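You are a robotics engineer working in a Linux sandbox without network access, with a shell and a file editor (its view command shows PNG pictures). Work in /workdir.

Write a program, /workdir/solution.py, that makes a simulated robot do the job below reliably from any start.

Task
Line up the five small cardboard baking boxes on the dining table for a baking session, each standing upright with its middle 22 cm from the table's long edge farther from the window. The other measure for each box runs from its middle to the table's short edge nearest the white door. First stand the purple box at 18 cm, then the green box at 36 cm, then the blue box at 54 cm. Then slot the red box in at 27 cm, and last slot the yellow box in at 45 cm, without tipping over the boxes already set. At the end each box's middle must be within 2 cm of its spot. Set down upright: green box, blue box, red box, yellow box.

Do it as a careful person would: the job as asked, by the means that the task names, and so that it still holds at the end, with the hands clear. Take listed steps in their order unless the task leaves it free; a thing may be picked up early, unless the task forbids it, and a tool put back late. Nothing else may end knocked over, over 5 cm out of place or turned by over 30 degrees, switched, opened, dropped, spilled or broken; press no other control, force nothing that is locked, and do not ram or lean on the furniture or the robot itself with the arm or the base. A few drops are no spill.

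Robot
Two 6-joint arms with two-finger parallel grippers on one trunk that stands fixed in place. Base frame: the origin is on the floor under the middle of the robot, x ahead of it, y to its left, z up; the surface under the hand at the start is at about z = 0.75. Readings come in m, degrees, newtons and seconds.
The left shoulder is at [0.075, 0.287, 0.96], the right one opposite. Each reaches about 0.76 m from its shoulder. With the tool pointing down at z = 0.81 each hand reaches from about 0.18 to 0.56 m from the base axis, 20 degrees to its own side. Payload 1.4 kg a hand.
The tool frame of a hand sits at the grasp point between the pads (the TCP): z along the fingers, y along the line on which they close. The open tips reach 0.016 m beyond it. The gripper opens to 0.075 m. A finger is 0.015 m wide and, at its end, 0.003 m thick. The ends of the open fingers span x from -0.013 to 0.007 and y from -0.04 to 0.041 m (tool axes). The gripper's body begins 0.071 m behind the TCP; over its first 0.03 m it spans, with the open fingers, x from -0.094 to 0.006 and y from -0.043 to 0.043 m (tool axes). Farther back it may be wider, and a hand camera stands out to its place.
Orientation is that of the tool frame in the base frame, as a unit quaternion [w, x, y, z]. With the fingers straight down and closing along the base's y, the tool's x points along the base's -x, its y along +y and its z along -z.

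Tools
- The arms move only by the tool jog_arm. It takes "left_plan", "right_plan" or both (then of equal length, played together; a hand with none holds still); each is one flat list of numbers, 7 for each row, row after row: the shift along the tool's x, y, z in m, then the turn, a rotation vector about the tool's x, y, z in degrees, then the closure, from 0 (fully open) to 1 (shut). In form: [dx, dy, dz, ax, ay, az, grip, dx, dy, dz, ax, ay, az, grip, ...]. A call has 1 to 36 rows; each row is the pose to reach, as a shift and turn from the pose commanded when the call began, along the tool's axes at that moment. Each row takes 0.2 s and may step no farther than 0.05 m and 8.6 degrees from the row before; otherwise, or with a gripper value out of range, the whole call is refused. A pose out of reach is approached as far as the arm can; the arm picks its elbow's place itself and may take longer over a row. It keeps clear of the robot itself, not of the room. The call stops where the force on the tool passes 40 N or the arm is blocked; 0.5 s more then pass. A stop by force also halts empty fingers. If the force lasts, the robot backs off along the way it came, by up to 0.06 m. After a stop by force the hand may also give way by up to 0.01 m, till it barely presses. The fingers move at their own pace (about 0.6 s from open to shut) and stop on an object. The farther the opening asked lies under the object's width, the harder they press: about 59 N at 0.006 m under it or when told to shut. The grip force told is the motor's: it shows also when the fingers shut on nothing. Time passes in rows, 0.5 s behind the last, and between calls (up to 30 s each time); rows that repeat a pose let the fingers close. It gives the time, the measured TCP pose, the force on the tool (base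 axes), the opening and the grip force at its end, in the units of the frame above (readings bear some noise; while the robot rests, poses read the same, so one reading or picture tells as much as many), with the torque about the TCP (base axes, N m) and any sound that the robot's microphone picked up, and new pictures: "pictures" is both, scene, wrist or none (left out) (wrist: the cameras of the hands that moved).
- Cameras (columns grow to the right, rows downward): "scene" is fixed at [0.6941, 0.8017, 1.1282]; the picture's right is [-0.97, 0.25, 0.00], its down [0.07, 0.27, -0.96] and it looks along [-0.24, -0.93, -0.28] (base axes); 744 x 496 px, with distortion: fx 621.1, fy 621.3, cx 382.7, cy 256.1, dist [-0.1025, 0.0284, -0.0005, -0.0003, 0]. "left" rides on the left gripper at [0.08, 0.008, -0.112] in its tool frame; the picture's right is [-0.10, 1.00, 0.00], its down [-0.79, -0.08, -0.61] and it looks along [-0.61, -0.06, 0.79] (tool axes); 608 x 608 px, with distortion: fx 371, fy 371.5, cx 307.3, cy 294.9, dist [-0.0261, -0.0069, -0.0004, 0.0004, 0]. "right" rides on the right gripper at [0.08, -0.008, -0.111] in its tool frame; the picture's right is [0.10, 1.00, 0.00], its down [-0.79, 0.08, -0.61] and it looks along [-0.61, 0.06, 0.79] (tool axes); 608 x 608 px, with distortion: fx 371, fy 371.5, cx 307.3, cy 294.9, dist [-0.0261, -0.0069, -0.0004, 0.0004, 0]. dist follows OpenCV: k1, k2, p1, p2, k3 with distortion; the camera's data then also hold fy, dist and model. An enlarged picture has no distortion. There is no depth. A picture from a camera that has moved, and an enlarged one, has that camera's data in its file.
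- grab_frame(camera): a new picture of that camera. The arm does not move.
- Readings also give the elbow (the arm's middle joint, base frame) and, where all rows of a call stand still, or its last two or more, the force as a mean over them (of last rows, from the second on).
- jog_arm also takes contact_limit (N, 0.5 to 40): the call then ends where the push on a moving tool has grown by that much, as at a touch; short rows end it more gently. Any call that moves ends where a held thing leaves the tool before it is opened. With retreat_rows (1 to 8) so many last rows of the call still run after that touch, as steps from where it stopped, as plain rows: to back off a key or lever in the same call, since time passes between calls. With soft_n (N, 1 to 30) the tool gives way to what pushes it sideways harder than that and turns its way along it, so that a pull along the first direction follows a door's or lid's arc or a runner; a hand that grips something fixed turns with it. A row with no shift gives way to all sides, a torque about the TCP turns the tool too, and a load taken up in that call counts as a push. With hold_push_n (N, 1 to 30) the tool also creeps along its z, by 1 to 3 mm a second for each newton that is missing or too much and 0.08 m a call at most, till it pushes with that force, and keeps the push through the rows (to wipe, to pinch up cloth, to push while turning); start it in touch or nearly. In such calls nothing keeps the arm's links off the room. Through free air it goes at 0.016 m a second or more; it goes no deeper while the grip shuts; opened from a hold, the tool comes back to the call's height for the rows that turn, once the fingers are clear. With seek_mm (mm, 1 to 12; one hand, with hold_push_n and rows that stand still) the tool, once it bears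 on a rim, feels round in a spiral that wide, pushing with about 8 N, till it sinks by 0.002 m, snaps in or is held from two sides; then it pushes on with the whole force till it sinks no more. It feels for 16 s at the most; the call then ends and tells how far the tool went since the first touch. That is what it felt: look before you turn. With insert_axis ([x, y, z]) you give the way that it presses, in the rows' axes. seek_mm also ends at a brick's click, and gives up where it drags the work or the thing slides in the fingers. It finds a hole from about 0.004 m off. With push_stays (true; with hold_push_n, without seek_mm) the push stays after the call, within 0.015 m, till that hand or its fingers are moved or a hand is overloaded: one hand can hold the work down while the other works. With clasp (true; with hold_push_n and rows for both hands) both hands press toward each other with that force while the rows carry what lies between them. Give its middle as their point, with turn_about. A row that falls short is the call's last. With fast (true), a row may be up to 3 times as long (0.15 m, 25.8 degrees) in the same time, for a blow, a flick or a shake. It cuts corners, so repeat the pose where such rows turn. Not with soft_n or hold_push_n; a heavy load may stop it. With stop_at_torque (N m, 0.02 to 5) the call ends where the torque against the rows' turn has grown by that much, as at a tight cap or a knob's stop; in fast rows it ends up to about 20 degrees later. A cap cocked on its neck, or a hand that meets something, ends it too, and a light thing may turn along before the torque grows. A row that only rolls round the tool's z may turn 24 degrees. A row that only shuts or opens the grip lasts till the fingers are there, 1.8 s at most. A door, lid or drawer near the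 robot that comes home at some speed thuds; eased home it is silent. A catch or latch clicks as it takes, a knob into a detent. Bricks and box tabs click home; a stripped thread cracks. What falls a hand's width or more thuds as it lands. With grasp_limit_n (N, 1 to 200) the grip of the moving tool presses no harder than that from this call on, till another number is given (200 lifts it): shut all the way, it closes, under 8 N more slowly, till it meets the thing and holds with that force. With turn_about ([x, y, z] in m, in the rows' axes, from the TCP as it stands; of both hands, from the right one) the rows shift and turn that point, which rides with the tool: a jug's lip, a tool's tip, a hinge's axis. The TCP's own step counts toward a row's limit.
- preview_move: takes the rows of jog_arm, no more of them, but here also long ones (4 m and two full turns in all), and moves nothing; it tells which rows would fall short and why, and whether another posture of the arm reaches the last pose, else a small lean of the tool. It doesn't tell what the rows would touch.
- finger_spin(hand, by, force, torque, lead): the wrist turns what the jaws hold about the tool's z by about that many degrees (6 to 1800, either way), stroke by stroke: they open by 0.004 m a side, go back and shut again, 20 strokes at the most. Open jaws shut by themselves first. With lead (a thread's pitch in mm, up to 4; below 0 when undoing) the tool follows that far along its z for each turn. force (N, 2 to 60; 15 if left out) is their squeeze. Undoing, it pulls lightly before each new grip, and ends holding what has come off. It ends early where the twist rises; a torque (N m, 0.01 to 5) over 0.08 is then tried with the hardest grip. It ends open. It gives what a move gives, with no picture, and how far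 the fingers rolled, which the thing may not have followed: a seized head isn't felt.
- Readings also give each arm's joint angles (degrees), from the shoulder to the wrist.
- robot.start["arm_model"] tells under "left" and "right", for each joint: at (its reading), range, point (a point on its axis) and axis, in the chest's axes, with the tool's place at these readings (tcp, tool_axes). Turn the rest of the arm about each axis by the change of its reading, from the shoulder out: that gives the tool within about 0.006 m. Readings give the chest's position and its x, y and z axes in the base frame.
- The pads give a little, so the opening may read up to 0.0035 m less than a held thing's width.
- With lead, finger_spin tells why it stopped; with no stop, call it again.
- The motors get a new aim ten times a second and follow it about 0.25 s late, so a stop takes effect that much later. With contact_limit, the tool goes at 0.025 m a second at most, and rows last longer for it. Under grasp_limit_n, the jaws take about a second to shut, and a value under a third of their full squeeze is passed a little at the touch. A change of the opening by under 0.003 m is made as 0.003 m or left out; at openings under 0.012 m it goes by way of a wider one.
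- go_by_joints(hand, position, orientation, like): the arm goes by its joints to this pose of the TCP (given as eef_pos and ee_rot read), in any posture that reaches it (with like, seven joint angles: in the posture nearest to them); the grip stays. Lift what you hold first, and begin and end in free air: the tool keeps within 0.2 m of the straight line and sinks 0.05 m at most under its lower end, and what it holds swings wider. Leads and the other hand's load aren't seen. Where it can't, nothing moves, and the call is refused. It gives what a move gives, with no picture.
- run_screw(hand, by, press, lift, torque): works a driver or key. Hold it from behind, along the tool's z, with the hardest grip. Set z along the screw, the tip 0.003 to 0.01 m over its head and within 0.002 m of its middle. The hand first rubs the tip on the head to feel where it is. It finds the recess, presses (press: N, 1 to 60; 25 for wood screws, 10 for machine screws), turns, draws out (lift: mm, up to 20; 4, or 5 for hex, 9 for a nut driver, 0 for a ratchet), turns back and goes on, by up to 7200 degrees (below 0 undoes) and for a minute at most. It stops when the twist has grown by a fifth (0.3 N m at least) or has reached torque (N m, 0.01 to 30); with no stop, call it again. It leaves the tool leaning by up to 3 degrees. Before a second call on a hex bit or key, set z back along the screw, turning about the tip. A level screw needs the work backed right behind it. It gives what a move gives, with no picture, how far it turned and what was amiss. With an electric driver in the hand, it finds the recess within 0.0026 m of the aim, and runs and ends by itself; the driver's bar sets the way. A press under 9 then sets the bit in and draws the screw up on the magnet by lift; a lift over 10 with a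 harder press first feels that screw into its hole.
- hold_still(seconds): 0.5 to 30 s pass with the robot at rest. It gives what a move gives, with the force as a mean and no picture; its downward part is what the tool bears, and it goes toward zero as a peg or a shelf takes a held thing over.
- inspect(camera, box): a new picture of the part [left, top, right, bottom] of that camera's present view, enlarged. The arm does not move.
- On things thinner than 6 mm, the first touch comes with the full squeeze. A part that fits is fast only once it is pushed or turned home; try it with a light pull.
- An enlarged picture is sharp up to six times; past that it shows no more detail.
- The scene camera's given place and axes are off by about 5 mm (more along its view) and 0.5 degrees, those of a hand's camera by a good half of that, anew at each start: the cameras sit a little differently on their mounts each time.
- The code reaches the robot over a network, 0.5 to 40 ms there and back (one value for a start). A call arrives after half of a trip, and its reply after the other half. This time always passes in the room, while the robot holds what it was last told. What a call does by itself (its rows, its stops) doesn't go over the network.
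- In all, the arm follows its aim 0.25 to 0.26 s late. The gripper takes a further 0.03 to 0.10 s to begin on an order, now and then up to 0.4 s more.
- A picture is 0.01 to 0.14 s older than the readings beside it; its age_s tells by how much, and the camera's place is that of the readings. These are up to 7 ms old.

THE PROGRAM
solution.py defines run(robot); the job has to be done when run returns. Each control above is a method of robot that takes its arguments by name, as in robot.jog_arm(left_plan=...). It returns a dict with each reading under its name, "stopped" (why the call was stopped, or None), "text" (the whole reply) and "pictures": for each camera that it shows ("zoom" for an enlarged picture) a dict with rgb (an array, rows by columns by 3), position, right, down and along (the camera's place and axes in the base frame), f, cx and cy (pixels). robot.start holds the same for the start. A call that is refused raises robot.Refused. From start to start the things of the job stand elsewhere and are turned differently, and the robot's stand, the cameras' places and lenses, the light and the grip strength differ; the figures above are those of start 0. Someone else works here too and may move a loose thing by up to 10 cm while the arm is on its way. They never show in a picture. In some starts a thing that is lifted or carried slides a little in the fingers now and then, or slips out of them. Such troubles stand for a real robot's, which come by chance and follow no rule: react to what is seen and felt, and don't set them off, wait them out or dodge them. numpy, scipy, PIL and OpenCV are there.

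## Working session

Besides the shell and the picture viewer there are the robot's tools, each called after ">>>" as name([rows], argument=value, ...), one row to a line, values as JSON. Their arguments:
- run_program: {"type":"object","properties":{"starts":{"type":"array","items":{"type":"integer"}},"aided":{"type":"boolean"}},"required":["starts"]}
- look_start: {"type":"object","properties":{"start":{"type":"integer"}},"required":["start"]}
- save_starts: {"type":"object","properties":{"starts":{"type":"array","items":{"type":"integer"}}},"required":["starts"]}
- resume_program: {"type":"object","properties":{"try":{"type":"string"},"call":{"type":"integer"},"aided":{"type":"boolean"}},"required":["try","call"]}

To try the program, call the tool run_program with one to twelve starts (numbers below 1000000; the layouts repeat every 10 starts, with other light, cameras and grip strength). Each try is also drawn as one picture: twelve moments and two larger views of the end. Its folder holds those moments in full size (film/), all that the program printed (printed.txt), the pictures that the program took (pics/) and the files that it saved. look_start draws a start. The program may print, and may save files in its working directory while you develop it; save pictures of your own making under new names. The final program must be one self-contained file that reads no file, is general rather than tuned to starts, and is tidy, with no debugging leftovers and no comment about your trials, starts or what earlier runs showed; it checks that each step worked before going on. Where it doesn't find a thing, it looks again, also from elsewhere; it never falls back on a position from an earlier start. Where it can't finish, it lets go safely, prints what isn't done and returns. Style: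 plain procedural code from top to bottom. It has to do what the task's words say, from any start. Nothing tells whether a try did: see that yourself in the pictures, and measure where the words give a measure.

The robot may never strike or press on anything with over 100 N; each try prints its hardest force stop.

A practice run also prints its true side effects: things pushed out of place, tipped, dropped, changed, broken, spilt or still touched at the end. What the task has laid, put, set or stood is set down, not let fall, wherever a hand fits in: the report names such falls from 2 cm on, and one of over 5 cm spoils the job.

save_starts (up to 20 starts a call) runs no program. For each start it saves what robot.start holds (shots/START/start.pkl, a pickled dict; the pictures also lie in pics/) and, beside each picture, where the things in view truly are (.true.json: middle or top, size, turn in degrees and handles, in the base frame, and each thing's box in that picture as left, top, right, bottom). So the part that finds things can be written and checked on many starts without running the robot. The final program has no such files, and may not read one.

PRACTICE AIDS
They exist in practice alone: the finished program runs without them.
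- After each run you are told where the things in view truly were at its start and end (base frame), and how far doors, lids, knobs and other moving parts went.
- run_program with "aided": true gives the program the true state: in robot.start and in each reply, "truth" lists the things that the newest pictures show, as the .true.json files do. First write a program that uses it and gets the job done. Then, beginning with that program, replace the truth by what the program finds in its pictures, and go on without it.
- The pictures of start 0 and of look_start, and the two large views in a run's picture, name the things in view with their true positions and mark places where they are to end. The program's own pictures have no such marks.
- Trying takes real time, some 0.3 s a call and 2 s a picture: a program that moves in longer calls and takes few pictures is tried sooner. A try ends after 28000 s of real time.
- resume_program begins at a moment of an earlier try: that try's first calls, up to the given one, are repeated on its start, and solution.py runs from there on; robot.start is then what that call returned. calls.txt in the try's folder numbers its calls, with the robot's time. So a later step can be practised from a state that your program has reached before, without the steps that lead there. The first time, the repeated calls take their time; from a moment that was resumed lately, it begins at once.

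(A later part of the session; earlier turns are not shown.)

View /workdir/dev/m1.png

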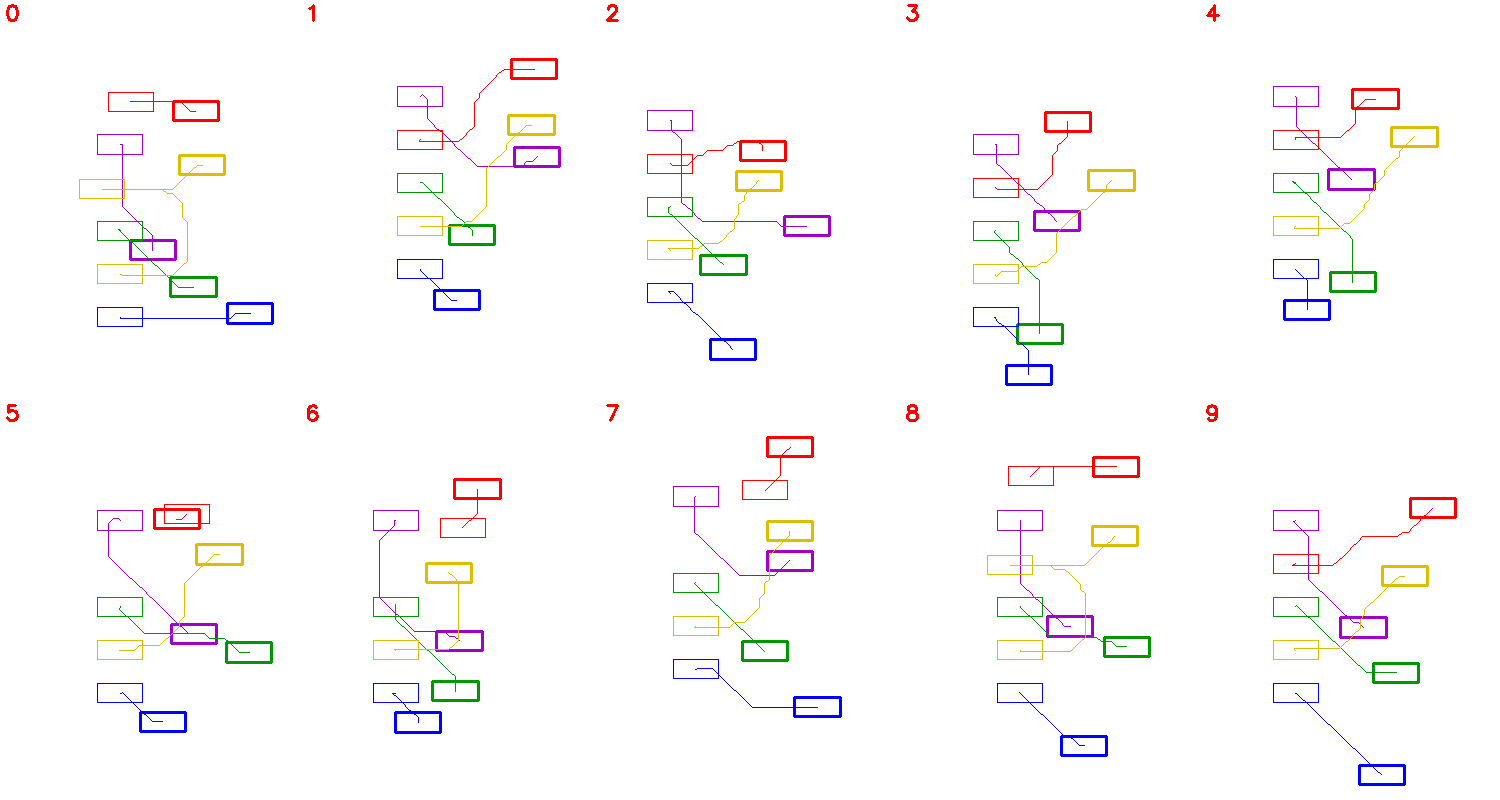

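```bash
cd /workdir/dev; wc -l p*.py tail.py; cat p1_geom.py; cat p6_plan.py
```

```text
   62 p1_geom.py
   58 p2_view.py
   21 p3a_col.py
  101 p3b_find.py
  222 p4_fit.py
  190 p5_world.py
  170 p6_plan.py
  218 p7_act.py
   47 tail.py
 1089 total
import itertools

import cv2
import numpy as np
from scipy.sparse import coo_matrix
from scipy.sparse.csgraph import dijkstra
from scipy.spatial.transform import Rotation

HALF = np.array([0.045, 0.02, 0.065])   # half a box: width, thickness, height
TABLE_Z = 0.75
ROUNDING = 0.002                        # the table's rounded rim shows this far inside and below its sharp edge
PLATFORM = np.array([0.015, 0.0, 0.83])  # the slab that carries the arms; it may overhang the table's edge
PLATFORM_HALF = np.array([0.15, 0.43, 0.03])
SIDE = {"left": 1.0, "right": -1.0}
CORNERS = np.array(list(itertools.product((-1, 1), repeat=3))) * HALF
DEG = np.pi / 180


# ---------------------------------------------------------------- poses (4 x 4 matrices)

def pose(position, rotation=np.eye(3)):
    result = np.eye(4)
    result[:3, :3] = rotation
    result[:3, 3] = position
    return result


def turn(vector):
    return Rotation.from_rotvec(vector).as_matrix()


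def apply(frame, points):
    return np.asarray(points) @ frame[:3, :3].T + frame[:3, 3]


def unapply(frame, points):
    return (np.asarray(points) - frame[:3, 3]) @ frame[:3, :3]


def nudged(frame, step):
    """The frame shifted by step[:3] and turned about its origin by step[3:], in base axes."""
    return pose(frame[:3, 3] + step[:3], turn(step[3:]) @ frame[:3, :3])


def difference(frame, origin):
    """The step that takes origin to frame."""
    rotation = Rotation.from_matrix(frame[:3, :3] @ origin[:3, :3].T)
    return np.r_[frame[:3, 3] - origin[:3, 3], rotation.as_rotvec()]


def raised(frame, height):
    return nudged(frame, np.r_[0, 0, height, 0, 0, 0])


def tool_axes(yaw, pitch):
    """Fingers down, then leaned away from the robot by pitch and turned about the vertical by yaw."""
    return turn([0, 0, yaw]) @ turn([0, -pitch, 0]) @ np.diag([-1.0, 1.0, -1.0])


def read_tool(reply, hand):
    w, x, y, z = reply[hand + "_ee_rot"]
    return pose(reply[hand + "_eef_pos"], Rotation.from_quat([x, y, z, w]).as_matrix())


# ---------------------------------------------------------------- planning grasps and routes

GRASPS = [(0.026, 0.0, 0.0), (0.021, 0.012, 0.5), (0.016, 0.024, 1.5)]   # under the top, off the middle, cost
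HOVER = 0.10                            # where the straight approach begins
LIFTS = np.array([0.0, 0.025, 0.04, 0.06, 0.16])   # a box travels low, and over the others only if it must
LIFT_COST = np.array([1.0, 1.0, 2.0, 8.0, 25.0])
GRID = 0.01
REGRASP_COST = 3.0
BOX_MARGIN = 0.015                      # room for the soft joints' straying, round the carried box
RIM = [(x, y) for x in np.linspace(-1, 1, 7) for y in (-1, 1)] + [(-1, 0), (1, 0)]
BOX_POINTS = np.r_[np.array([(x, y, -1) for x, y in RIM]) * HALF, CORNERS[1::2]]


def yaw_of(frame):
    return np.arctan2(frame[1, 0], frame[0, 0])


def spot(world, name):
    return world["table"] @ pose([FROM_LONG_EDGE, -FROM_SHORT_EDGE[name], HALF[2]])


def spare_reach(hand, positions, rotation):
    """From the arm's geometry: above 0 where it reaches these tool poses, and 1 or more where it does so with ease."""
    upper_arm, forearm, wrist_link = 0.264, 0.2523, 0.0738
    wrist = positions - 0.044 * rotation[:, 0] - 0.1667 * rotation[:, 2] - [0.06, 0.3 * SIDE[hand], 0.96]
    radius = np.linalg.norm(wrist[..., :2], axis=-1)
    outward = wrist[..., :2] / radius[..., None]
    lean = np.arctan2(outward @ rotation[:2, 2], -rotation[2, 2])
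    ahead, above = radius - 0.02 - wrist_link * np.sin(lean), wrist[..., 2] + wrist_link * np.cos(lean)
    stretch = np.hypot(ahead, above)
    bend = np.arccos(np.clip((stretch ** 2 - upper_arm ** 2 - forearm ** 2) / (2 * upper_arm * forearm), -1, 1))
    shoulder = np.arctan2(ahead, above) - np.arctan2(forearm * np.sin(bend), upper_arm + forearm * np.cos(bend))
    wrist_bend = 166.2 - (lean + shoulder + bend) / DEG
    radial = np.concatenate([outward * np.cos(lean)[..., None], np.sin(lean)[..., None]], axis=-1)
    roll = np.arctan2(radial @ rotation[:, 1], -radial @ rotation[:, 0]) / DEG
    return np.minimum.reduce([(0.506 - stretch) / 0.03, (stretch - 0.2) / 0.05,
                              (86 - np.abs(wrist_bend)) / 6, (114 - np.abs(roll)) / 10])


def hand_balls(opening):
    """The outer sides of the fingers, the gripper's body and the camera, as balls (x, y, z, radius) in the tool frame."""
    balls = [(0.087, y, -0.121, 0.026) for y in (-0.008, 0.008)] + [(0.055, 0, -0.121, 0.018)]
    balls += [(x, y, -0.071, 0) for x in (-0.094, 0.007) for y in (-0.065, 0, 0.065)]
    for z in np.linspace(0.016, -0.064, 9):
        outer = opening / 2 + min(0.003 + 0.32 * (0.016 - z), 0.025)
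        balls += [(x, y, z, 0) for x in (-0.01 - 0.9 * (0.016 - z), 0.007) for y in (-outer, outer)]
    return np.array(balls)


def clearance(points, radii, boxes):
    """The smallest gap between a set of balls (last but one axis) and the boxes or the robot's platform."""
    gap = np.full(points.shape[:-2], np.inf)
    for frame, half in [(frame, HALF) for frame in boxes] + [(pose(PLATFORM), PLATFORM_HALF)]:
        beyond = np.abs(unapply(frame, points)) - half
        distance = np.sqrt((np.maximum(beyond, 0) ** 2).sum(-1)) + np.minimum(beyond.max(-1), 0)
        gap = np.minimum(gap, (distance - radii).min(-1))
    return gap


def strain(gap, spare):
    """The cost per metre of moving with this gap to other things and this much reach to spare."""
    cost = 1 + 4 * np.exp(np.minimum((0.013 - gap) / 0.005, 20)) + 3 * np.maximum(1 - spare, 0) ** 2
    return np.where((gap > -0.004) & (spare > 0), cost, np.inf)


def backed_off(tool, distance):
    """The tool drawn back from a grasp, halfway between straight up and along its fingers."""
    way = np.array([0, 0, 1]) - tool[:3, 2]
    return pose(tool[:3, 3] + distance * way / np.linalg.norm(way), tool[:3, :3])


def approach(tool):
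    return [backed_off(tool, distance) for distance in np.linspace(0, HOVER, 11)]


def best_opening(tool, boxes):
    """(cost, opening) for the straight way to or from a grasp: wide where there is room, less beside a neighbour."""
    options = []
    for opening in (0.075, 0.068, 0.062, 0.057, 0.053):
        balls = hand_balls(opening)
        gaps = clearance(np.array([apply(frame, balls[:, :3]) for frame in approach(tool)]), balls[:, 3], boxes)
        options.append((HOVER * strain(gaps, 1).mean() + 0.3 * ((0.075 - opening) / 0.015) ** 2, opening))
    return min(options)


def plan_route(world, name, hand, grip, start, aside):
    """The cheapest way to carry a box from start to its spot, or else to a place for a new grasp near it.

    With aside, the box only has to leave the spots of the others. Returns (cost, poses of the box).
    """
    goal, boxes = spot(world, name), others(world["boxes"], name)
    corner = world["table"][:2, 3]
    low = np.minimum(corner + [0.12, -0.75], start[:2, 3] - 0.02)
    high = np.maximum(corner + [0.52, -0.06], start[:2, 3] + 0.02)
    xs, ys = (start[i, 3] + GRID * np.arange(np.ceil((low - start[:2, 3])[i] / GRID), (high - start[:2, 3])[i] / GRID)
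              for i in range(2))
    turn_by = yaw_of(goal) - yaw_of(start)
    yaws = np.linspace(yaw_of(goal), yaw_of(start), 1 + int(abs(turn_by) / (8 * DEG) + 0.6))
    nodes = np.stack(np.meshgrid(xs, ys, TABLE_Z + HALF[2] + LIFTS, yaws, indexing="ij"), axis=-1)

    balls = hand_balls(2 * HALF[1])
    shape = np.r_[unapply(grip, balls[:, :3]), BOX_POINTS]
    radii = np.r_[balls[:, 3], np.full(len(BOX_POINTS), BOX_MARGIN)]
    gaps, spare = np.full(nodes.shape[:-1], -1.0), np.zeros(nodes.shape[:-1])
    for i, yaw in enumerate(yaws):
        centres, upright = nodes[:, :, :, i, :3], pose([0, 0, 0], turn([0, 0, yaw]))
        tool = as_read(world, hand, upright @ np.linalg.inv(grip))
        spare[..., i] = spare_reach(hand, centres + tool[:3, 3], tool[:3, :3])
        reached = spare[..., i] > 0
        gaps[reached, i] = clearance(np.float32(centres[reached][:, None] + apply(upright, shape)), radii, boxes)
    first = (np.abs(xs - start[0, 3]).argmin(), np.abs(ys - start[1, 3]).argmin(),
             np.abs(TABLE_Z + HALF[2] + LIFTS - start[2, 3]).argmin(), len(yaws) - 1)
    # Where a box starts or ends close to another, that much closeness has to be put up with.
    for end, gap in ((start, max(gaps[first], -0.02)), (goal, clearance(apply(goal, BOX_POINTS), BOX_MARGIN, boxes))):
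        nearness = np.maximum(1 - np.linalg.norm(nodes[..., :2] - end[:2, 3], axis=-1) / 0.05, 0)
        gaps += np.clip(0.008 - gap, 0, 0.025) * nearness
    cost = strain(gaps, spare) * LIFT_COST[:, None]
    cost[first] = min(cost[first], 50)

    index = np.arange(cost.size).reshape(cost.shape)
    links = [(index[:-1, :, 1:], index[1:, :, 1:]), (index[:, :-1, 1:], index[:, 1:, 1:]),
             (index[:-1, :-1, 1:], index[1:, 1:, 1:]), (index[:-1, 1:, 1:], index[1:, :-1, 1:]),
             (index[:, :, :-1], index[:, :, 1:]), (index[:, :, 1:, :-1], index[:, :, 1:, 1:])]
    a, b = (np.concatenate([link[end].ravel() for link in links]) for end in range(2))
    flat = nodes.reshape(-1, 4)
    weight = np.linalg.norm((flat[a] - flat[b]) * [1, 1, 1, 0.1], axis=1) * (cost.flat[a] + cost.flat[b]) / 2
    usable = np.isfinite(weight)
    graph = coo_matrix((weight[usable], (a[usable], b[usable])), shape=(cost.size, cost.size))
    total, previous = dijkstra(graph.tocsr(), directed=False, indices=index[first], return_predecessors=True)

    to_goal = np.linalg.norm(nodes[:, :, 0, :, :2] - goal[:2, 3], axis=-1) + 0.1 * np.abs(yaws - yaws[0])
    at_goal = np.unravel_index(to_goal.argmin(), to_goal.shape)
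    ending = REGRASP_COST + 10 * to_goal + 0.5 * cost[:, :, 0]
    if aside:
        spots = [spot(world, other) for other in ORDER if other != name]
        ending[clearance(nodes[:, :, 0, :, None, :3] + BOX_POINTS, 0, spots) < 0.035] = np.inf
    else:
        ending[at_goal] = 0
    ending += total.reshape(cost.shape)[:, :, 0]
    last = np.unravel_index(ending.argmin(), ending.shape)
    chain = [index[:, :, 0][last]]
    while previous[chain[-1]] >= 0:
        chain.append(previous[chain[-1]])
    route = [pose(node[:3], turn([0, 0, node[3]])) for node in flat[chain[::-1]]]
    return ending[last], route[:-1] + [goal if last == at_goal and not aside else route[-1]]


def plan_grasp(world, name, aside):
    """The hand, grip and opening with which the box is taken and carried most easily, or None."""
    box, boxes = world["boxes"][name], others(world["boxes"], name)
    options = []
    for hand, pitch, end_for_end, (depth, nearer, extra) in itertools.product(SIDE, range(0, 66, 5), (0, np.pi), GRASPS):
        start = box @ pose([0, 0, 0], turn([0, 0, end_for_end]))
        if abs(yaw_of(start)) < 120 * DEG:
            tool = pose([-nearer, 0, HALF[2] - depth], tool_axes(0, pitch * DEG))
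            read = np.array([as_read(world, hand, frame) for frame in approach(start @ tool)])
            extra += HOVER * strain(1, spare_reach(hand, read[:, :3, 3], read[0, :3, :3])).mean()
            if np.isfinite(extra):
                cost, opening = best_opening(start @ tool, boxes)
                options.append((cost + extra + 0.5 * ((pitch - 20) / 30) ** 2, hand, np.linalg.inv(tool), opening, start))
    best, lowest = None, np.inf
    for cost, hand, grip, opening, start in sorted(options, key=lambda option: option[0]):
        if cost + np.linalg.norm(start[:2, 3] - spot(world, name)[:2, 3]) >= lowest:
            break
        cost += plan_route(world, name, hand, grip, start, aside)[0]
        if cost < lowest:
            best, lowest = {"hand": hand, "grip": grip, "opening": opening, "start": start}, cost
    return best
```

```bash
cd /workdir/dev; cat p7_act.py; cat tail.py; cat t4.py; cat mk.sh
```

```text
# ---------------------------------------------------------------- moving

FULL_OPENING = 0.075
GRIP_FORCE = 14
NEAT, GOOD_ENOUGH = 0.009, 0.014     # a box is set again once if it misses its spot by the first, always by the second
MOST_TRIES = 7


def station(x, y, z, yaw, pitch):
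    return pose([x, y, z], tool_axes(yaw * DEG, pitch * DEG))


PARKED = {hand: station(0.27, 0.42 * side, 1.05, -25 * side, 25) for hand, side in SIDE.items()}
IN_FRONT = {hand: station(0.27, 0.2 * side, 1.08, -8 * side, 20) for hand, side in SIDE.items()}
ACROSS = {"left": station(0.45, 0.21, 0.965, -98, 30), "right": station(0.33, -0.25, 1.05, 55, 16)}
ELSEWHERE = [{hand: station(0.33, 0.15 * side, 1.14, 0, 35) for hand, side in SIDE.items()},
             {hand: station(0.33, 0.3 * side, 1.04, -55 * side, 16) for hand, side in SIDE.items()},
             {hand: station(0.30, 0.15 * side, 1.03, 35 * side, 16) for hand, side in SIDE.items()}]


def drive(robot, world, paths, pace=0.03, **options):
    """Moves each hand smoothly through its list of true poses, at about pace metres a row, and takes pictures."""
    tracks = {}
    for hand, frames in paths.items():
        origin = np.linalg.inv(read_tool(world["reply"], hand))
        track = np.array([np.zeros(6)] + [difference(origin @ as_read(world, hand, frame), np.eye(4)) for frame in frames])
        steps = np.diff(track, axis=0)
        rows = np.maximum(np.linalg.norm(steps[:, :3], axis=1) / pace, np.linalg.norm(steps[:, 3:], axis=1) / (5 * DEG))
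        tracks[hand] = track, np.r_[0, np.cumsum(rows + 1e-6)]
    count = int(np.clip(np.ceil(max(rows[-1] for _, rows in tracks.values())), 2, 35))
    share = np.r_[np.arange(1, count + 1) / count, 1]
    share = share ** 2 * (3 - 2 * share)
    for hand, (track, rows) in tracks.items():
        plan = np.array([np.interp(share * rows[-1], rows, column) for column in track.T]).T
        plan = np.c_[plan[:, :3], plan[:, 3:] / DEG, np.full(len(plan), world["closure"][hand])]
        options[hand + "_plan"] = plan.ravel().tolist()
    world["reply"] = robot.jog_arm(**{"pictures": "wrist", **options})


def set_fingers(robot, world, hand, opening, **options):
    world["closure"][hand] = 1 - opening / FULL_OPENING
    plan = [0, 0, 0, 0, 0, 0, world["closure"][hand]]
    world["reply"] = robot.jog_arm(**{hand + "_plan": plan}, grasp_limit_n=GRIP_FORCE, **options)


def grips_box(world, hand):
    return abs(world["reply"][hand + "_grip_width"] - 2 * HALF[1]) < 0.006


def look_from(robot, world, stations):
    world["closure"] = {hand: 0.0 for hand in SIDE}
    drive(robot, world, {hand: [frame] for hand, frame in stations.items()})


def look_over(robot, world):
    """Looks at the boxes from the front, and from elsewhere till all have been seen. Forgets those not found."""
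    seen = set()
    for stations in [IN_FRONT] + ELSEWHERE:
        look_from(robot, world, stations)
        for hand in stations:
            seen |= observe(world, hand)
        if len(seen) == len(ORDER):
            break
    world["boxes"] = {name: frame for name, frame in world["boxes"].items() if name in seen}


def survey(robot, world):
    """Maps the table's edges and the boxes afresh, from more places if need be. Returns whether it found the table."""
    views = []
    for stations in [IN_FRONT, ACROSS] + ELSEWHERE:
        look_from(robot, world, stations)
        views += [placed_view(world, hand) for hand in stations]
        if len(views) >= 4 and map_scene(world, views):
            if len(world["boxes"]) < len(ORDER):
                look_over(robot, world)
            return True
    return False


def pick_up(robot, world, name, plan):
    """Steers the open fingers round the box by the hand's camera and shuts them. Returns whether they hold it."""
    hand, tool = plan["hand"], np.linalg.inv(plan["grip"])
    idle = "left" if hand == "right" else "right"
    world["boxes"][name] = plan["start"]
    planned = dict(world["boxes"])
    world["closure"][hand] = 1 - plan["opening"] / FULL_OPENING

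    def as_planned():
        shown = observe(world, hand)
        return name in shown and all(alike(world["boxes"][key], frame, 0.015, 6) for key, frame in planned.items())

    def aim(distance):
        return backed_off(world["boxes"][name] @ tool, distance)

    drive(robot, world, {hand: [aim(HOVER)], idle: [PARKED[idle]]})
    if not as_planned():
        return False
    for _ in range(4):
        drive(robot, world, {hand: [aim(0.06)]}, 0.015)
        if not as_planned():
            return False
        error = difference(hand_pose(world, hand), aim(0.06))
        if abs(error[:3] @ plan["start"][:3, 1]) < 0.1 * (plan["opening"] - 0.035) and np.abs(error[:3]).max() < 0.006:
            break
    drive(robot, world, {hand: [aim(0)]}, 0.01)
    observe(world, hand)
    if alike(hand_pose(world, hand), aim(0), 0.012, 6):
        grip = np.linalg.inv(hand_pose(world, hand)) @ world["boxes"][name]
        set_fingers(robot, world, hand, 0)
        if grips_box(world, hand):
            world["held"] = {"name": name, "hand": hand, "grip": grip}
            del world["boxes"][name]
            return True
        set_fingers(robot, world, hand, plan["opening"])
    drive(robot, world, {hand: [backed_off(hand_pose(world, hand), HOVER)]}, 0.015, pictures="none")
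    return False


def move_held(robot, world, frames, pace):
    """Takes the held box through these poses and looks at it. Returns whether it is still in the fingers."""
    held = world["held"]
    drive(robot, world, {held["hand"]: [frame @ np.linalg.inv(held["grip"]) for frame in frames]}, pace)
    if not grips_box(world, held["hand"]):
        return False
    observe(world, held["hand"])
    return True


def carry(robot, world, aside):
    """Carries the held box in short stages, planning anew after each, and stands it on the table."""
    held = world["held"]
    place = on_table(held_pose(world))
    for _ in range(3):
        if not move_held(robot, world, [raised(place, LIFTS[1] + 0.004)], 0.008):
            return
        if held_pose(world)[2, 3] > place[2, 3] + LIFTS[1] - 0.007:
            break
    for _ in range(16):
        cost, route = plan_route(world, held["name"], held["hand"], held["grip"], held_pose(world), aside)
        place = route[-1] if np.isfinite(cost) else on_table(held_pose(world))
        if not np.isfinite(cost) or len(route) <= 3:
            break
        stage = [frame for frame in route[1:] if frame[2, 3] > place[2, 3] + 0.01][:12]
        if stage and not move_held(robot, world, stage, 0.011):
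            return
    for _ in range(2):
        if np.linalg.norm(held_pose(world)[:2, 3] - place[:2, 3]) < 0.005:
            break
        if not move_held(robot, world, [raised(place, LIFTS[1])], 0.008):
            return
    for _ in range(3):
        if not move_held(robot, world, [raised(place, -0.003)], 0.006) or held_pose(world)[2, 3] < place[2, 3] + 0.003:
            return


def let_go(robot, world):
    """Opens the fingers and draws them back from the box."""
    name, hand = world["held"]["name"], world["held"]["hand"]
    tool = hand_pose(world, hand)
    opening = max(best_opening(world, hand, tool, list(world["boxes"].values()))[1], 0.057)
    world["boxes"][name] = on_table(held_pose(world))
    world["held"] = None
    set_fingers(robot, world, hand, opening)
    drive(robot, world, {hand: [backed_off(hand_pose(world, hand), HOVER)]}, 0.015, pictures="none")


def miss(world, name):
    """How far the box stands from its spot."""
    if name not in world["boxes"]:
        return np.inf
    return np.linalg.norm(world["boxes"][name][:3, 3] - spot(world, name)[:3, 3])


def move_box(robot, world, name):
    """One try at taking the box to its spot, or at clearing that spot. Returns False if no grasp was found."""
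    place = apply(spot(world, name), BOX_POINTS + [0, 0, 0.01])
    in_the_way = [key for key, frame in world["boxes"].items() if key != name and clearance(place, 0, [frame]) < 0.008]
    name = in_the_way[0] if in_the_way else name
    plan = plan_grasp(world, name, bool(in_the_way))
    if plan and pick_up(robot, world, name, plan):
        carry(robot, world, bool(in_the_way))
        let_go(robot, world)
    return plan is not None


def line_up(robot, world):
    """Does the job. Returns None, or what kept it from finishing."""
    if not survey(robot, world):
        return "the table's edges were not found"
    tries, checked = dict.fromkeys(ORDER, 0), False
    name = None
    while True:
        waiting = [key for key in ORDER if tries[key] == 0
                   or miss(world, key) > (NEAT if key == name and tries[key] == 1 else GOOD_ENOUGH)]
        if not waiting and checked:
            return None
        if not waiting:
            name, checked = None, True
            if not survey(robot, world):
                return "the table's edges were not found for the last check"
            continue
        name, checked = waiting[0], False
        tries[name] += 1
        if name not in world["boxes"]:
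            return f"the {name} box was not found standing on the table"
        if tries[name] > MOST_TRIES:
            return f"the {name} box did not come to its spot in {MOST_TRIES} tries"
        if not move_box(robot, world, name):
            return f"no safe way was found to take the {name} box to its spot"
        look_over(robot, world)


def run(robot):
    world = new_world(robot.start)
    problem = line_up(robot, world)
    print(problem, {name: round(1000 * float(miss(world, name)), 1) for name in ORDER})


# ======== development logging
import pickle as _pk, time as _tm, copy as _cp, traceback as _tb
_LOG = []
_real_run = run


class _Spy:
    def __init__(self, robot):
        self._r, self.start, self.Refused = robot, robot.start, robot.Refused

    def __getattr__(self, name):
        def call(**kw):
            reply = getattr(self._r, name)(**kw)
            keep = dict(reply)
            keep["pictures"] = {k: dict(p, rgb=cv2.imencode(".png", np.asarray(p["rgb"], np.uint8))[1]) for k, p in (reply.get("pictures") or {}).items()}
            _LOG.append(("call", name, kw, keep, [f.name for f in _tb.extract_stack() if f.name in _NAMES]))
            return reply
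        return call


def _snap(world):
    return _cp.deepcopy({k: v for k, v in world.items() if k != "reply"})


def _wrap(name):
    real = globals()[name]
    def wrapped(*a, **k):
        world = next(x for x in a if isinstance(x, dict) and "offset" in x)
        before, t = _snap(world), _tm.process_time()
        out = real(*a, **k)
        _LOG.append((name, [x for x in a if isinstance(x, (str, bool))], before, _snap(world), out, _tm.process_time() - t))
        return out
    globals()[name] = wrapped


_NAMES = {n for n, f in list(globals().items()) if callable(f) and getattr(f, "__module__", None) == __name__ and n[0] != "_"}
for _n in ("observe", "map_scene", "plan_grasp"):
    _wrap(_n)


def run(robot):
    try:
        _real_run(_Spy(robot))
    finally:
        _pk.dump(_LOG, open("log.pkl", "wb"))
import vis as V, numpy as np, time, cv2
from data import *; from mont import *
ims=[]
for s in range(10):
    lay,tab=layout(s); W=V.new_world(None); W['table']=V.pose([*tab,0.75]); W['boxes']={k:V.pose([*v[:2],.815]) for k,v in lay.items()}
    im=np.full((400,300,3),255,np.uint8); P=lambda p:np.round(np.c_[(p[:,0]-0.2)*500,(0.42-p[:,1])*480]).astype(np.int32)
    COL=dict(purple=(160,0,200),green=(0,150,0),blue=(0,0,255),red=(255,0,0),yellow=(220,190,0))
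    def box(f,c,t): cv2.polylines(im,[P(V.apply(f,V.CORNERS[[0,2,6,4]]))],True,c,t)
    for k,f in W['boxes'].items(): box(f,COL[k],2)
    out=[];t=time.time()
    for n in V.ORDER:
        for it in range(4):
            g=V.plan_grasp(W,n,False)
            if g is None: out.append(n+' NONE'); break
            c,route=V.plan_route(W,n,g['hand'],g['grip'],g['start'],False); arr=V.alike(route[-1],V.spot(W,n),1e-4,1)
            R=np.array([r[:3,3] for r in route]); cv2.polylines(im,[P(R)],False,COL[n],1); box(route[-1],COL[n],1)
            tool=np.linalg.inv(g['grip'])
            gap=min(V.clearance(V.apply(r,V.BOX_POINTS),0,V.others(W['boxes'],n)) for r in route); out.append('g%.0f '%(gap*1000)+'%s%s %.0f/%.0f o%.0f c%.1f l%.0f%s'%(n[0],g['hand'][0].upper(),np.degrees(np.arctan2(tool[0,2],-tool[2,2])),-tool[0,3]*1000,g['opening']*1000,c,(R[:,2].max()-.815)*1000,'' if arr else '*'))
            W['boxes'][n]=route[-1]
            if arr: break
    print(s,'%.0fs'%(time.time()-t),' | '.join(out)); ims.append(im)
mont(ims,5,(300,400),'m1.png',list(range(10)))
cd /workdir/dev; cat p1_geom.py p2_view.py p3a_col.py p3b_find.py p4_fit.py p5_world.py p6_plan.py p7_act.py > vis.py; cat vis.py tail.py > ../solution.py
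```

```bash
cd /workdir/dev; cat p2_view.py p3a_col.py p3b_find.py p5_world.py
```

```text
# ---------------------------------------------------------------- pictures

def finger_outline(opening, side):
    """Corners of one wedge-shaped finger in the tool frame."""
    sections = [(0.016, -0.010, 0.003), (-0.04, -0.055, 0.022), (-0.071, -0.094, 0.026)]
    return np.array([[x, side * (opening / 2 + y), z]
                     for z, front, thickness in sections for x in (front, 0.007) for y in (0, thickness)])


def to_pixels(view, local):
    depth = np.maximum(local[..., 2:], 0.01)
    return local[..., :2] / depth * view["focal"] + view["centre"]


def project(view, points):
    return to_pixels(view, unapply(view["pose"], points))


def paint(view, image, local_points, value):
    hull = cv2.convexHull(np.clip(to_pixels(view, local_points), -5000, 5000).astype(np.float32))
    cv2.fillConvexPoly(image, np.round(hull).astype(np.int32), value)


def sample(image, pixels):
    flat = pixels.reshape(-1, pixels.shape[-2], 2).astype(np.float32)
    found = cv2.remap(image, flat[..., 0], flat[..., 1], cv2.INTER_LINEAR, borderMode=cv2.BORDER_CONSTANT)
    return found.reshape(pixels.shape[:-1] + image.shape[2:])


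def make_view(reply, hand):
    """A hand camera's picture without distortion, with the part that the gripper leaves free."""
    picture = reply["pictures"][hand]
    focal = np.array([picture["f"], picture.get("fy", picture["f"])])
    centre = np.array([picture["cx"], picture["cy"]])
    matrix = np.array([[focal[0], 0, centre[0]], [0, focal[1], centre[1]], [0, 0, 1]])
    rgb = cv2.undistort(np.asarray(picture["rgb"], np.uint8), matrix, np.array(picture.get("dist", np.zeros(5)), float))
    axes = Rotation.from_matrix(np.array([picture["right"], picture["down"], picture["along"]]).T).as_matrix()
    camera = pose(picture["position"], axes)
    tool = read_tool(reply, hand)
    view = {"hand": hand, "rgb": rgb, "focal": focal, "centre": centre, "pose": camera, "read": camera,
            "tool": tool, "mount": np.linalg.inv(tool) @ camera}

    body = np.array(list(itertools.product((-0.094, 0.007), (-0.065, 0.065), (-0.058, -0.09))))
    fingers = [finger_outline(reply[hand + "_grip_width"], side) for side in (-1, 1)]
    for key, parts in (("free", [body] + fingers), ("free_of_body", [body])):
        free = np.ones(rgb.shape[:2], np.uint8)
        for part in parts:
            paint(view, free, unapply(view["mount"], part), 0)
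        free[int(0.75 * len(free)):] = 0
        free = cv2.erode(free, np.ones((17, 17), np.uint8))
        free[:2], free[:, :2], free[:, -2:] = 0, 0, 0
        view[key] = free.astype(np.float32)

    lab = cv2.cvtColor(rgb.astype(np.float32) / 255, cv2.COLOR_RGB2Lab)
    view["lab"] = cv2.GaussianBlur(lab, (0, 0), 0.6)
    return view


# ---------------------------------------------------------------- finding a box by its colour

# A look is the mean, spread and correlations of log(red / green), log(blue / green) and log(brightness),
# each taken against the table's wood in the same picture. Only the boxes' upright sides are told by colour,
# since their tops mirror the window.
SIDE_LOOK = {
    "purple": ((0.22, 0.50, -0.77), (0.06, 0.12, 0.19), (-0.39, -0.28, 0.32)),
    "green": ((-0.29, -0.13, -1.03), (0.11, 0.11, 0.27), (-0.68, -0.03, 0.17)),
    "blue": ((-0.44, 0.60, -0.66), (0.10, 0.09, 0.23), (-0.68, -0.24, 0.13)),
    "red": ((0.74, 0.40, -0.58), (0.09, 0.10, 0.24), (0.15, -0.42, 0.32)),
    "yellow": ((0.06, -1.02, -0.39), (0.06, 0.44, 0.29), (-0.29, -0.48, 0.82)),
}
ROOM_LOOK = [
    (0.37, ((0.00, 0.00, 0.03), (0.03, 0.06, 0.10), (-0.88, -0.80, 0.75))),
    (0.25, ((-0.01, -0.04, -0.08), (0.04, 0.05, 0.14), (-0.54, -0.29, 0.84))),
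    (0.23, ((-0.06, 0.11, 0.11), (0.09, 0.12, 0.26), (-0.87, -0.67, 0.88))),
    (0.14, ((-0.02, -0.02, -0.48), (0.13, 0.17, 0.37), (-0.48, -0.19, 0.15))),
    (0.01, ((0.37, -0.91, -0.76), (0.12, 0.45, 0.34), (-0.12, -0.67, 0.48))),
]


def density(tones, look):
    mean, spread, (ab, ac, bc) = look
    covariance = np.array([[1, ab, ac], [ab, 1, bc], [ac, bc, 1]]) * np.outer(spread, spread)
    whiten = np.linalg.inv(np.linalg.cholesky(covariance))
    distance = (((tones - np.float32(mean)) @ np.float32(whiten.T)) ** 2).sum(-1)
    return np.float32(np.linalg.det(whiten) / (2 * np.pi) ** 1.5) * np.exp(-0.5 * np.minimum(distance, 80))


def add_evidence(view):
    """For each box, two half-size maps: how much a pixel speaks for its plain side, and for its other faces."""
    log = np.log(cv2.GaussianBlur(view["rgb"].astype(np.float32), (0, 0), 1.0)[::2, ::2] + 10)
    free = view["free"][::2, ::2]
    tones = np.dstack([log[..., 0] - log[..., 1], log[..., 2] - log[..., 1], log.mean(2)])
    rows = len(tones) * 3 // 7
    upper = tones[:rows][free[:rows] > 0]
    wood = upper[(upper[:, 0] > 0.1) & (upper[:, 0] < 0.45) & (upper[:, 1] < -0.1) & (upper[:, 1] > -0.6)]
    tones -= np.median(wood if len(wood) > 200 else upper, axis=0)
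    room = sum(share * density(tones, look) for share, look in ROOM_LOOK) + 0.01
    view["evidence"] = {}
    for name, look in SIDE_LOOK.items():
        side = np.clip(np.log(density(tones, look) / room + 1e-6), -1.5, 3)
        other = 0.5 * np.maximum(side, 0) - 0.5 * room / (room + 15)
        view["evidence"][name] = np.array([side, other], np.float32)


def cover(view, maps, centres, rotations, count):
    """For many box poses at once: the evidence summed over the pixels that the box would cover."""
    spots = np.c_[(np.arange(count) + 0.5) / count, (np.arange(count) * 0.618034 + 0.5) % 1] * 2 - 1
    axes = (view["pose"][:3, :3].T @ rotations).astype(np.float32)
    middles = unapply(view["pose"], centres).astype(np.float32)
    eye = -np.einsum("nij,ni->nj", axes, middles)
    total = np.zeros(len(centres))
    for axis in range(3):
        others = [a for a in range(3) if a != axis]
        sign = np.sign(eye[:, axis])
        face = middles + (sign * HALF[axis])[:, None] * axes[:, :, axis]
        local = face[:, None] + np.float32(spots * HALF[others]) @ axes[:, :, others].transpose(0, 2, 1)
        pixels = to_pixels(view, local) / 2
        plain = (axis != 1) & (sign * rotations[:, 2, axis] < 0.7)
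        evidence = np.where(plain[:, None], sample(maps[0], pixels), sample(maps[1], pixels))
        height = np.maximum(np.abs(eye[:, axis]) - HALF[axis], 0)
        area = 4 * HALF[others].prod() / count * view["focal"].prod() * height
        total += area * (evidence / np.maximum(local[..., 2], 0.03) ** 3).sum(1)
    return total


def unblocked(view, name, blockers):
    """The evidence maps of a box, without the gripper, and with nothing against it where other boxes stand."""
    shown = np.ones(view["free"].shape, np.uint8)
    for frame in blockers:
        local = unapply(view["pose"], apply(frame, CORNERS))
        if local[:, 2].min() > 0.02:
            paint(view, shown, local, 0)
    maps = view["evidence"][name] * view["free"][::2, ::2]
    return np.where((shown[::2, ::2] > 0) | (maps > 0), maps, 0).astype(np.float32)


def polish(view, maps, frame, spread):
    """Random search for the best covering pose near frame; spread is given along and about the box's own axes."""
    rng = np.random.default_rng(0)
    mean, covariance = np.zeros(6), np.eye(6)
    count = 233 if np.linalg.norm(frame[:3, 3] - view["pose"][:3, 3]) < 0.3 else 89
    for _ in range(7):
        steps = rng.multivariate_normal(mean, covariance, 120)
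        steps[0] = mean
        centres, rotations = apply(frame, steps[:, :3] * spread[:3]), frame[:3, :3] @ turn(steps[:, 3:] * spread[3:])
        scores = cover(view, maps, centres, rotations, count)
        scores -= 0.005 * abs(scores.max()) * (steps ** 2).sum(1)
        best = steps[np.argsort(-scores)[:14]]
        covariance = 0.25 * covariance + 0.75 * (best - mean).T @ (best - mean) / len(best)
        mean = best.mean(0)
    return frame @ pose(mean[:3] * spread[:3], turn(mean[3:] * spread[3:]))


def sweep(view, name, rest=np.eye(3)):
    """The most promising poses, anywhere on the table, of a box that rests on it with the given rotation."""
    maps = unblocked(view, name, [])
    height = np.abs(rest[2]) @ HALF
    centres = np.array([[x, y, TABLE_Z + height] for x in np.arange(0.15, 0.9, 0.01) for y in np.arange(-0.6, 0.5, 0.01)])
    near_colour = cv2.dilate(cv2.erode(maps[0], np.ones((2, 2), np.uint8)), np.ones((21, 21), np.uint8))
    column = centres[:, None] + np.array([[0, 0, -1], [0, 0, 0], [0, 0, 1]]) * height
    seen = (unapply(view["pose"], centres)[:, 2] > 0.02) & (sample(near_colour, project(view, column) / 2).max(1) > 2)
    centres = centres[seen]
    if not len(centres):
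        return []
    rotations = turn(np.outer(np.arange(-90, 90, 15) * DEG, [0, 0, 1])) @ rest
    scores = np.array([cover(view, maps, centres, np.repeat(each[None], len(centres), 0), 21) for each in rotations])
    guesses = []
    for _ in range(3):
        top = scores.max()
        if top < 400:
            break
        distance = np.linalg.norm(centres - centres[scores.max(0).argmax()], axis=1)
        nearby = scores * (distance < 0.09)
        for i in np.argsort(-nearby.max(1))[:7]:
            if nearby[i].max() > 0.6 * top:
                guesses.append(pose(centres[nearby[i].argmax()], rotations[i]))
        scores[:, distance < 0.09] = 0
    return guesses


# ---------------------------------------------------------------- keeping track of the table and the boxes

ORDER = ["purple", "green", "blue", "red", "yellow"]
FROM_SHORT_EDGE = {"purple": 0.18, "green": 0.36, "blue": 0.54, "red": 0.27, "yellow": 0.45}
FROM_LONG_EDGE = 0.22
FREE = trust([0.2, 0.2, 0.0003], [0.05, 0.05, 60])          # rests on the table, anywhere
FIXED = trust(0.0001, 0.01)
SETTLED = trust([0.0015, 0.0015, 0.0003], [0.05, 0.05, 0.7])
LOOSE_SPREAD = np.r_[0.012, 0.010, 0.008, np.array([2.5, 2.5, 6]) * DEG]
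TIGHT_SPREAD = np.r_[0.007, 0.007, 0.007, np.array([1, 1, 2.5]) * DEG]
HELD_SPREAD = np.r_[0.008, 0.004, 0.012, np.array([2, 7, 2]) * DEG]


def new_world(reply):
    return {"reply": reply,     # the newest readings
            "table": None,      # the pose of the table's near left corner
            "boxes": {},        # name -> pose, for the boxes that rest on the table
            "held": None,       # the box in a hand: its name, the hand, and its pose in the tool frame
            "offset": {},       # hand -> the step from the pose that it reads to where it is seen to be
            "closure": {hand: 0.0 for hand in SIDE}}


def hand_pose(world, hand):
    return nudged(read_tool(world["reply"], hand), world["offset"].get(hand, np.zeros(6)))


def as_read(world, hand, frame):
    """What the hand reads when it truly is at frame."""
    return nudged(frame, -world["offset"].get(hand, np.zeros(6)))


def held_pose(world):
    return hand_pose(world, world["held"]["hand"]) @ world["held"]["grip"]


def placed_view(world, hand):
    """The hand's newest picture, with the camera where the readings and the hand's known offset put it."""
    view = make_view(world["reply"], hand)
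    add_evidence(view)
    view["pose"] = view["prior"] = hand_pose(world, hand) @ view["mount"]
    view["trust"] = trust(0.005, 0.8) if hand in world["offset"] else trust(0.006, 2.5)
    return view


def note_offset(world, view):
    world["offset"][view["hand"]] = difference(view["pose"] @ np.linalg.inv(view["mount"]), view["tool"])


def on_table(frame):
    """The nearest pose in which the box rests flat on the table."""
    axis = np.abs(frame[2, :3]).argmax()
    up = frame[:3, axis] * np.sign(frame[2, axis])
    return pose([frame[0, 3], frame[1, 3], TABLE_Z + HALF[axis]], turn(np.cross(up, [0, 0, 1])) @ frame[:3, :3])


def others(frames, name):
    return [frame for key, frame in frames.items() if key != name]


def refit(views, bodies, table, seen_in, extra_blockers=()):
    """Measures the edges anew and adjusts cameras, boxes and table together. Returns the last marks by view and name."""
    items = views + list(bodies.values()) + ([table] if table else [])
    for reach, tolerance in ((4, 1.5), (3, 1), (2.5, 0.8)):
        frames = {name: body["pose"] for name, body in bodies.items()}
        marks = {(i, name): box_marks(views[i], bodies[name], others(frames, name) + list(extra_blockers), reach)
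                 for i, name in seen_in}
        if table:
            blockers = list(frames.values()) + list(extra_blockers)
            marks.update({(i, "table"): table_marks(view, table, blockers, 1.5 * reach) for i, view in enumerate(views)})
        adjust(list(marks.values()), items, tolerance, 4)
    return marks


def find_corner(views, blockers):
    """The pose of the table's near left corner, from the views that show its two rims best."""
    lines = []
    for outward, start, span in (([-1.0, 0, 0], [0.42, 0.0, TABLE_Z], 0.3), ([0, 1.0, 0], [0.45, 0.15, TABLE_Z], 0.22)):
        found = [(view, table_line(view, np.array(outward), np.array(start), span, blockers)) for view in views]
        found = [line for view, line in found if (line[1] - view["pose"][:3, 3]) @ line[2] > 0.015]
        lines.append(max(found, key=lambda line: line[0], default=(0, None, None)))
    (votes_long, on_long, out_long), (votes_short, on_short, out_short) = lines
    if min(votes_long, votes_short) < 14 or abs(out_long @ out_short) > 0.07:
        return None
    corner = np.linalg.solve([out_long[:2], out_short[:2]], [out_long[:2] @ on_long[:2], out_short[:2] @ on_short[:2]])
    inward = np.cross(out_short, [0, 0, 1]) - out_long
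    return pose([corner[0], corner[1], TABLE_Z], turn([0, 0, np.arctan2(inward[1], inward[0])]))


def map_scene(world, views):
    """Builds the map anew from several views. Returns False if the table's edges were not found."""
    frames, locks = {}, {}
    for i, view in enumerate(views):
        for name in ORDER:
            marks = best_lock(view, name, sweep(view, name), LOOSE_SPREAD, [])
            if marks:
                locks[i, name] = marks
    for name in ORDER:
        mine = [marks for (_, key), marks in locks.items() if key == name]
        if mine:
            frames[name] = on_table(max(mine, key=lambda marks: 2 * agreement(marks) - marks["tried"])["body"]["pose"])
    bodies = {name: {"pose": frame, "prior": frame, "trust": FREE} for name, frame in frames.items()}
    locks = {key: dict(marks, body=bodies[key[1]]) for key, marks in locks.items() if alike(marks["body"]["pose"], frames[key[1]], 0.06, 12)}
    reconcile(list(locks.values()), views + list(bodies.values()))
    marks = refit(views, bodies, None, [(i, name) for i in range(len(views)) for name in bodies])
    seen_in = [key for key in marks if convincing(marks[key])]
    corner = find_corner(views, [body["pose"] for body in bodies.values()])
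    if corner is None:
        return False
    table = {"pose": corner, "prior": corner, "trust": FREE}
    for reach in (12, 8):
        blockers = [body["pose"] for body in bodies.values()]
        adjust([table_marks(view, table, blockers, reach) for view in views], [table], reach / 2, 6)
    refit(views, bodies, table, seen_in)
    world["boxes"] = {name: bodies[name]["pose"] for _, name in seen_in}
    world["table"] = table["pose"]
    for view in views:
        note_offset(world, view)
    return True


def alike(a, b, metres, degrees):
    step = difference(a, b)
    return np.linalg.norm(step[:3]) < metres and np.linalg.norm(step[3:]) < degrees * DEG


def measure_grip(world, view):
    """Finds how the held box sits in the fingers, where it may have slid or swung. Returns whether it is seen there."""
    held = world["held"]
    tool = hand_pose(world, held["hand"])
    guess = tool @ held["grip"]
    whole = dict(view, free=view["free_of_body"])
    blockers = list(world["boxes"].values())
    maps = unblocked(whole, held["name"], [])
    fits = []
    for (swing, aside), slide in itertools.product(((0, 0), (0, -0.004), (0, 0.004), (-9, 0), (9, 0)),
                                                   (0, 0.005, 0.01, 0.015, 0.02, 0.026, -0.005)):
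        swung = tool @ pose([0, aside, 0], turn([0, swing * DEG, 0])) @ held["grip"]
        fits.append(fit_edges(whole, maps, raised(swung, -slide), guess, HELD_SPREAD, blockers, 14))
    marks = max(fits, key=merit)
    if convincing(marks):
        held["grip"] = np.linalg.inv(tool) @ marks["body"]["pose"]
    return convincing(marks)


def recognise(world, view, name, blockers, anywhere):
    """The marks of a box in a view, where it is known to stand or, if the picture leaves no doubt, at a new place."""
    known = world["boxes"].get(name)
    marks = None if known is None else lock_on(view, name, known, TIGHT_SPREAD, blockers)
    if anywhere and not marks:
        marks = best_lock(view, name, sweep(view, name), LOOSE_SPREAD, blockers)
    if marks and known is not None and alike(marks["body"]["pose"], known, 0.03, 8):
        return dict(marks, body={"pose": known, "prior": known, "trust": SETTLED}, sure=beyond_doubt(marks))
    if marks and anywhere and beyond_doubt(marks):
        frame = on_table(marks["body"]["pose"])
        return dict(marks, body={"pose": frame, "prior": frame, "trust": FREE}, sure=True)
    return None


def observe(world, hand):
    """Updates the boxes and the hand's offset from the hand's newest picture. Returns the boxes that it showed."""
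    view = placed_view(world, hand)
    held, known = world["held"], world["boxes"]
    shown = {held["name"]} if held and measure_grip(world, view) else set()
    locks = {}
    for anywhere in (False, True):
        carried = [held_pose(world)] if held else []
        for name in ORDER:
            if name not in locks and not (held and name == held["name"]):
                locks[name] = recognise(world, view, name, others(known, name) + carried, anywhere)
        locks = {name: marks for name, marks in locks.items() if marks}
        reconcile(list(locks.values()), [view] + [marks["body"] for marks in locks.values()])
        note_offset(world, view)
    bodies = {}
    for name, marks in locks.items():
        body = marks["body"]
        if alike(body["pose"], body["prior"], 0.004, 2):
            bodies[name] = body
        elif marks["sure"]:
            bodies[name] = dict(body, trust=FREE)
    table = {"pose": world["table"], "prior": world["table"], "trust": FIXED}
    unseen = [frame for name, frame in known.items() if name not in bodies]
    marks = refit([view], bodies, table if len(bodies) >= 2 else None, [(0, name) for name in bodies], unseen + carried)
    for name, body in bodies.items():
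        if convincing(marks[0, name], 0.6):
            known[name] = body["pose"]
            shown.add(name)
    note_offset(world, view)
    return shown
```

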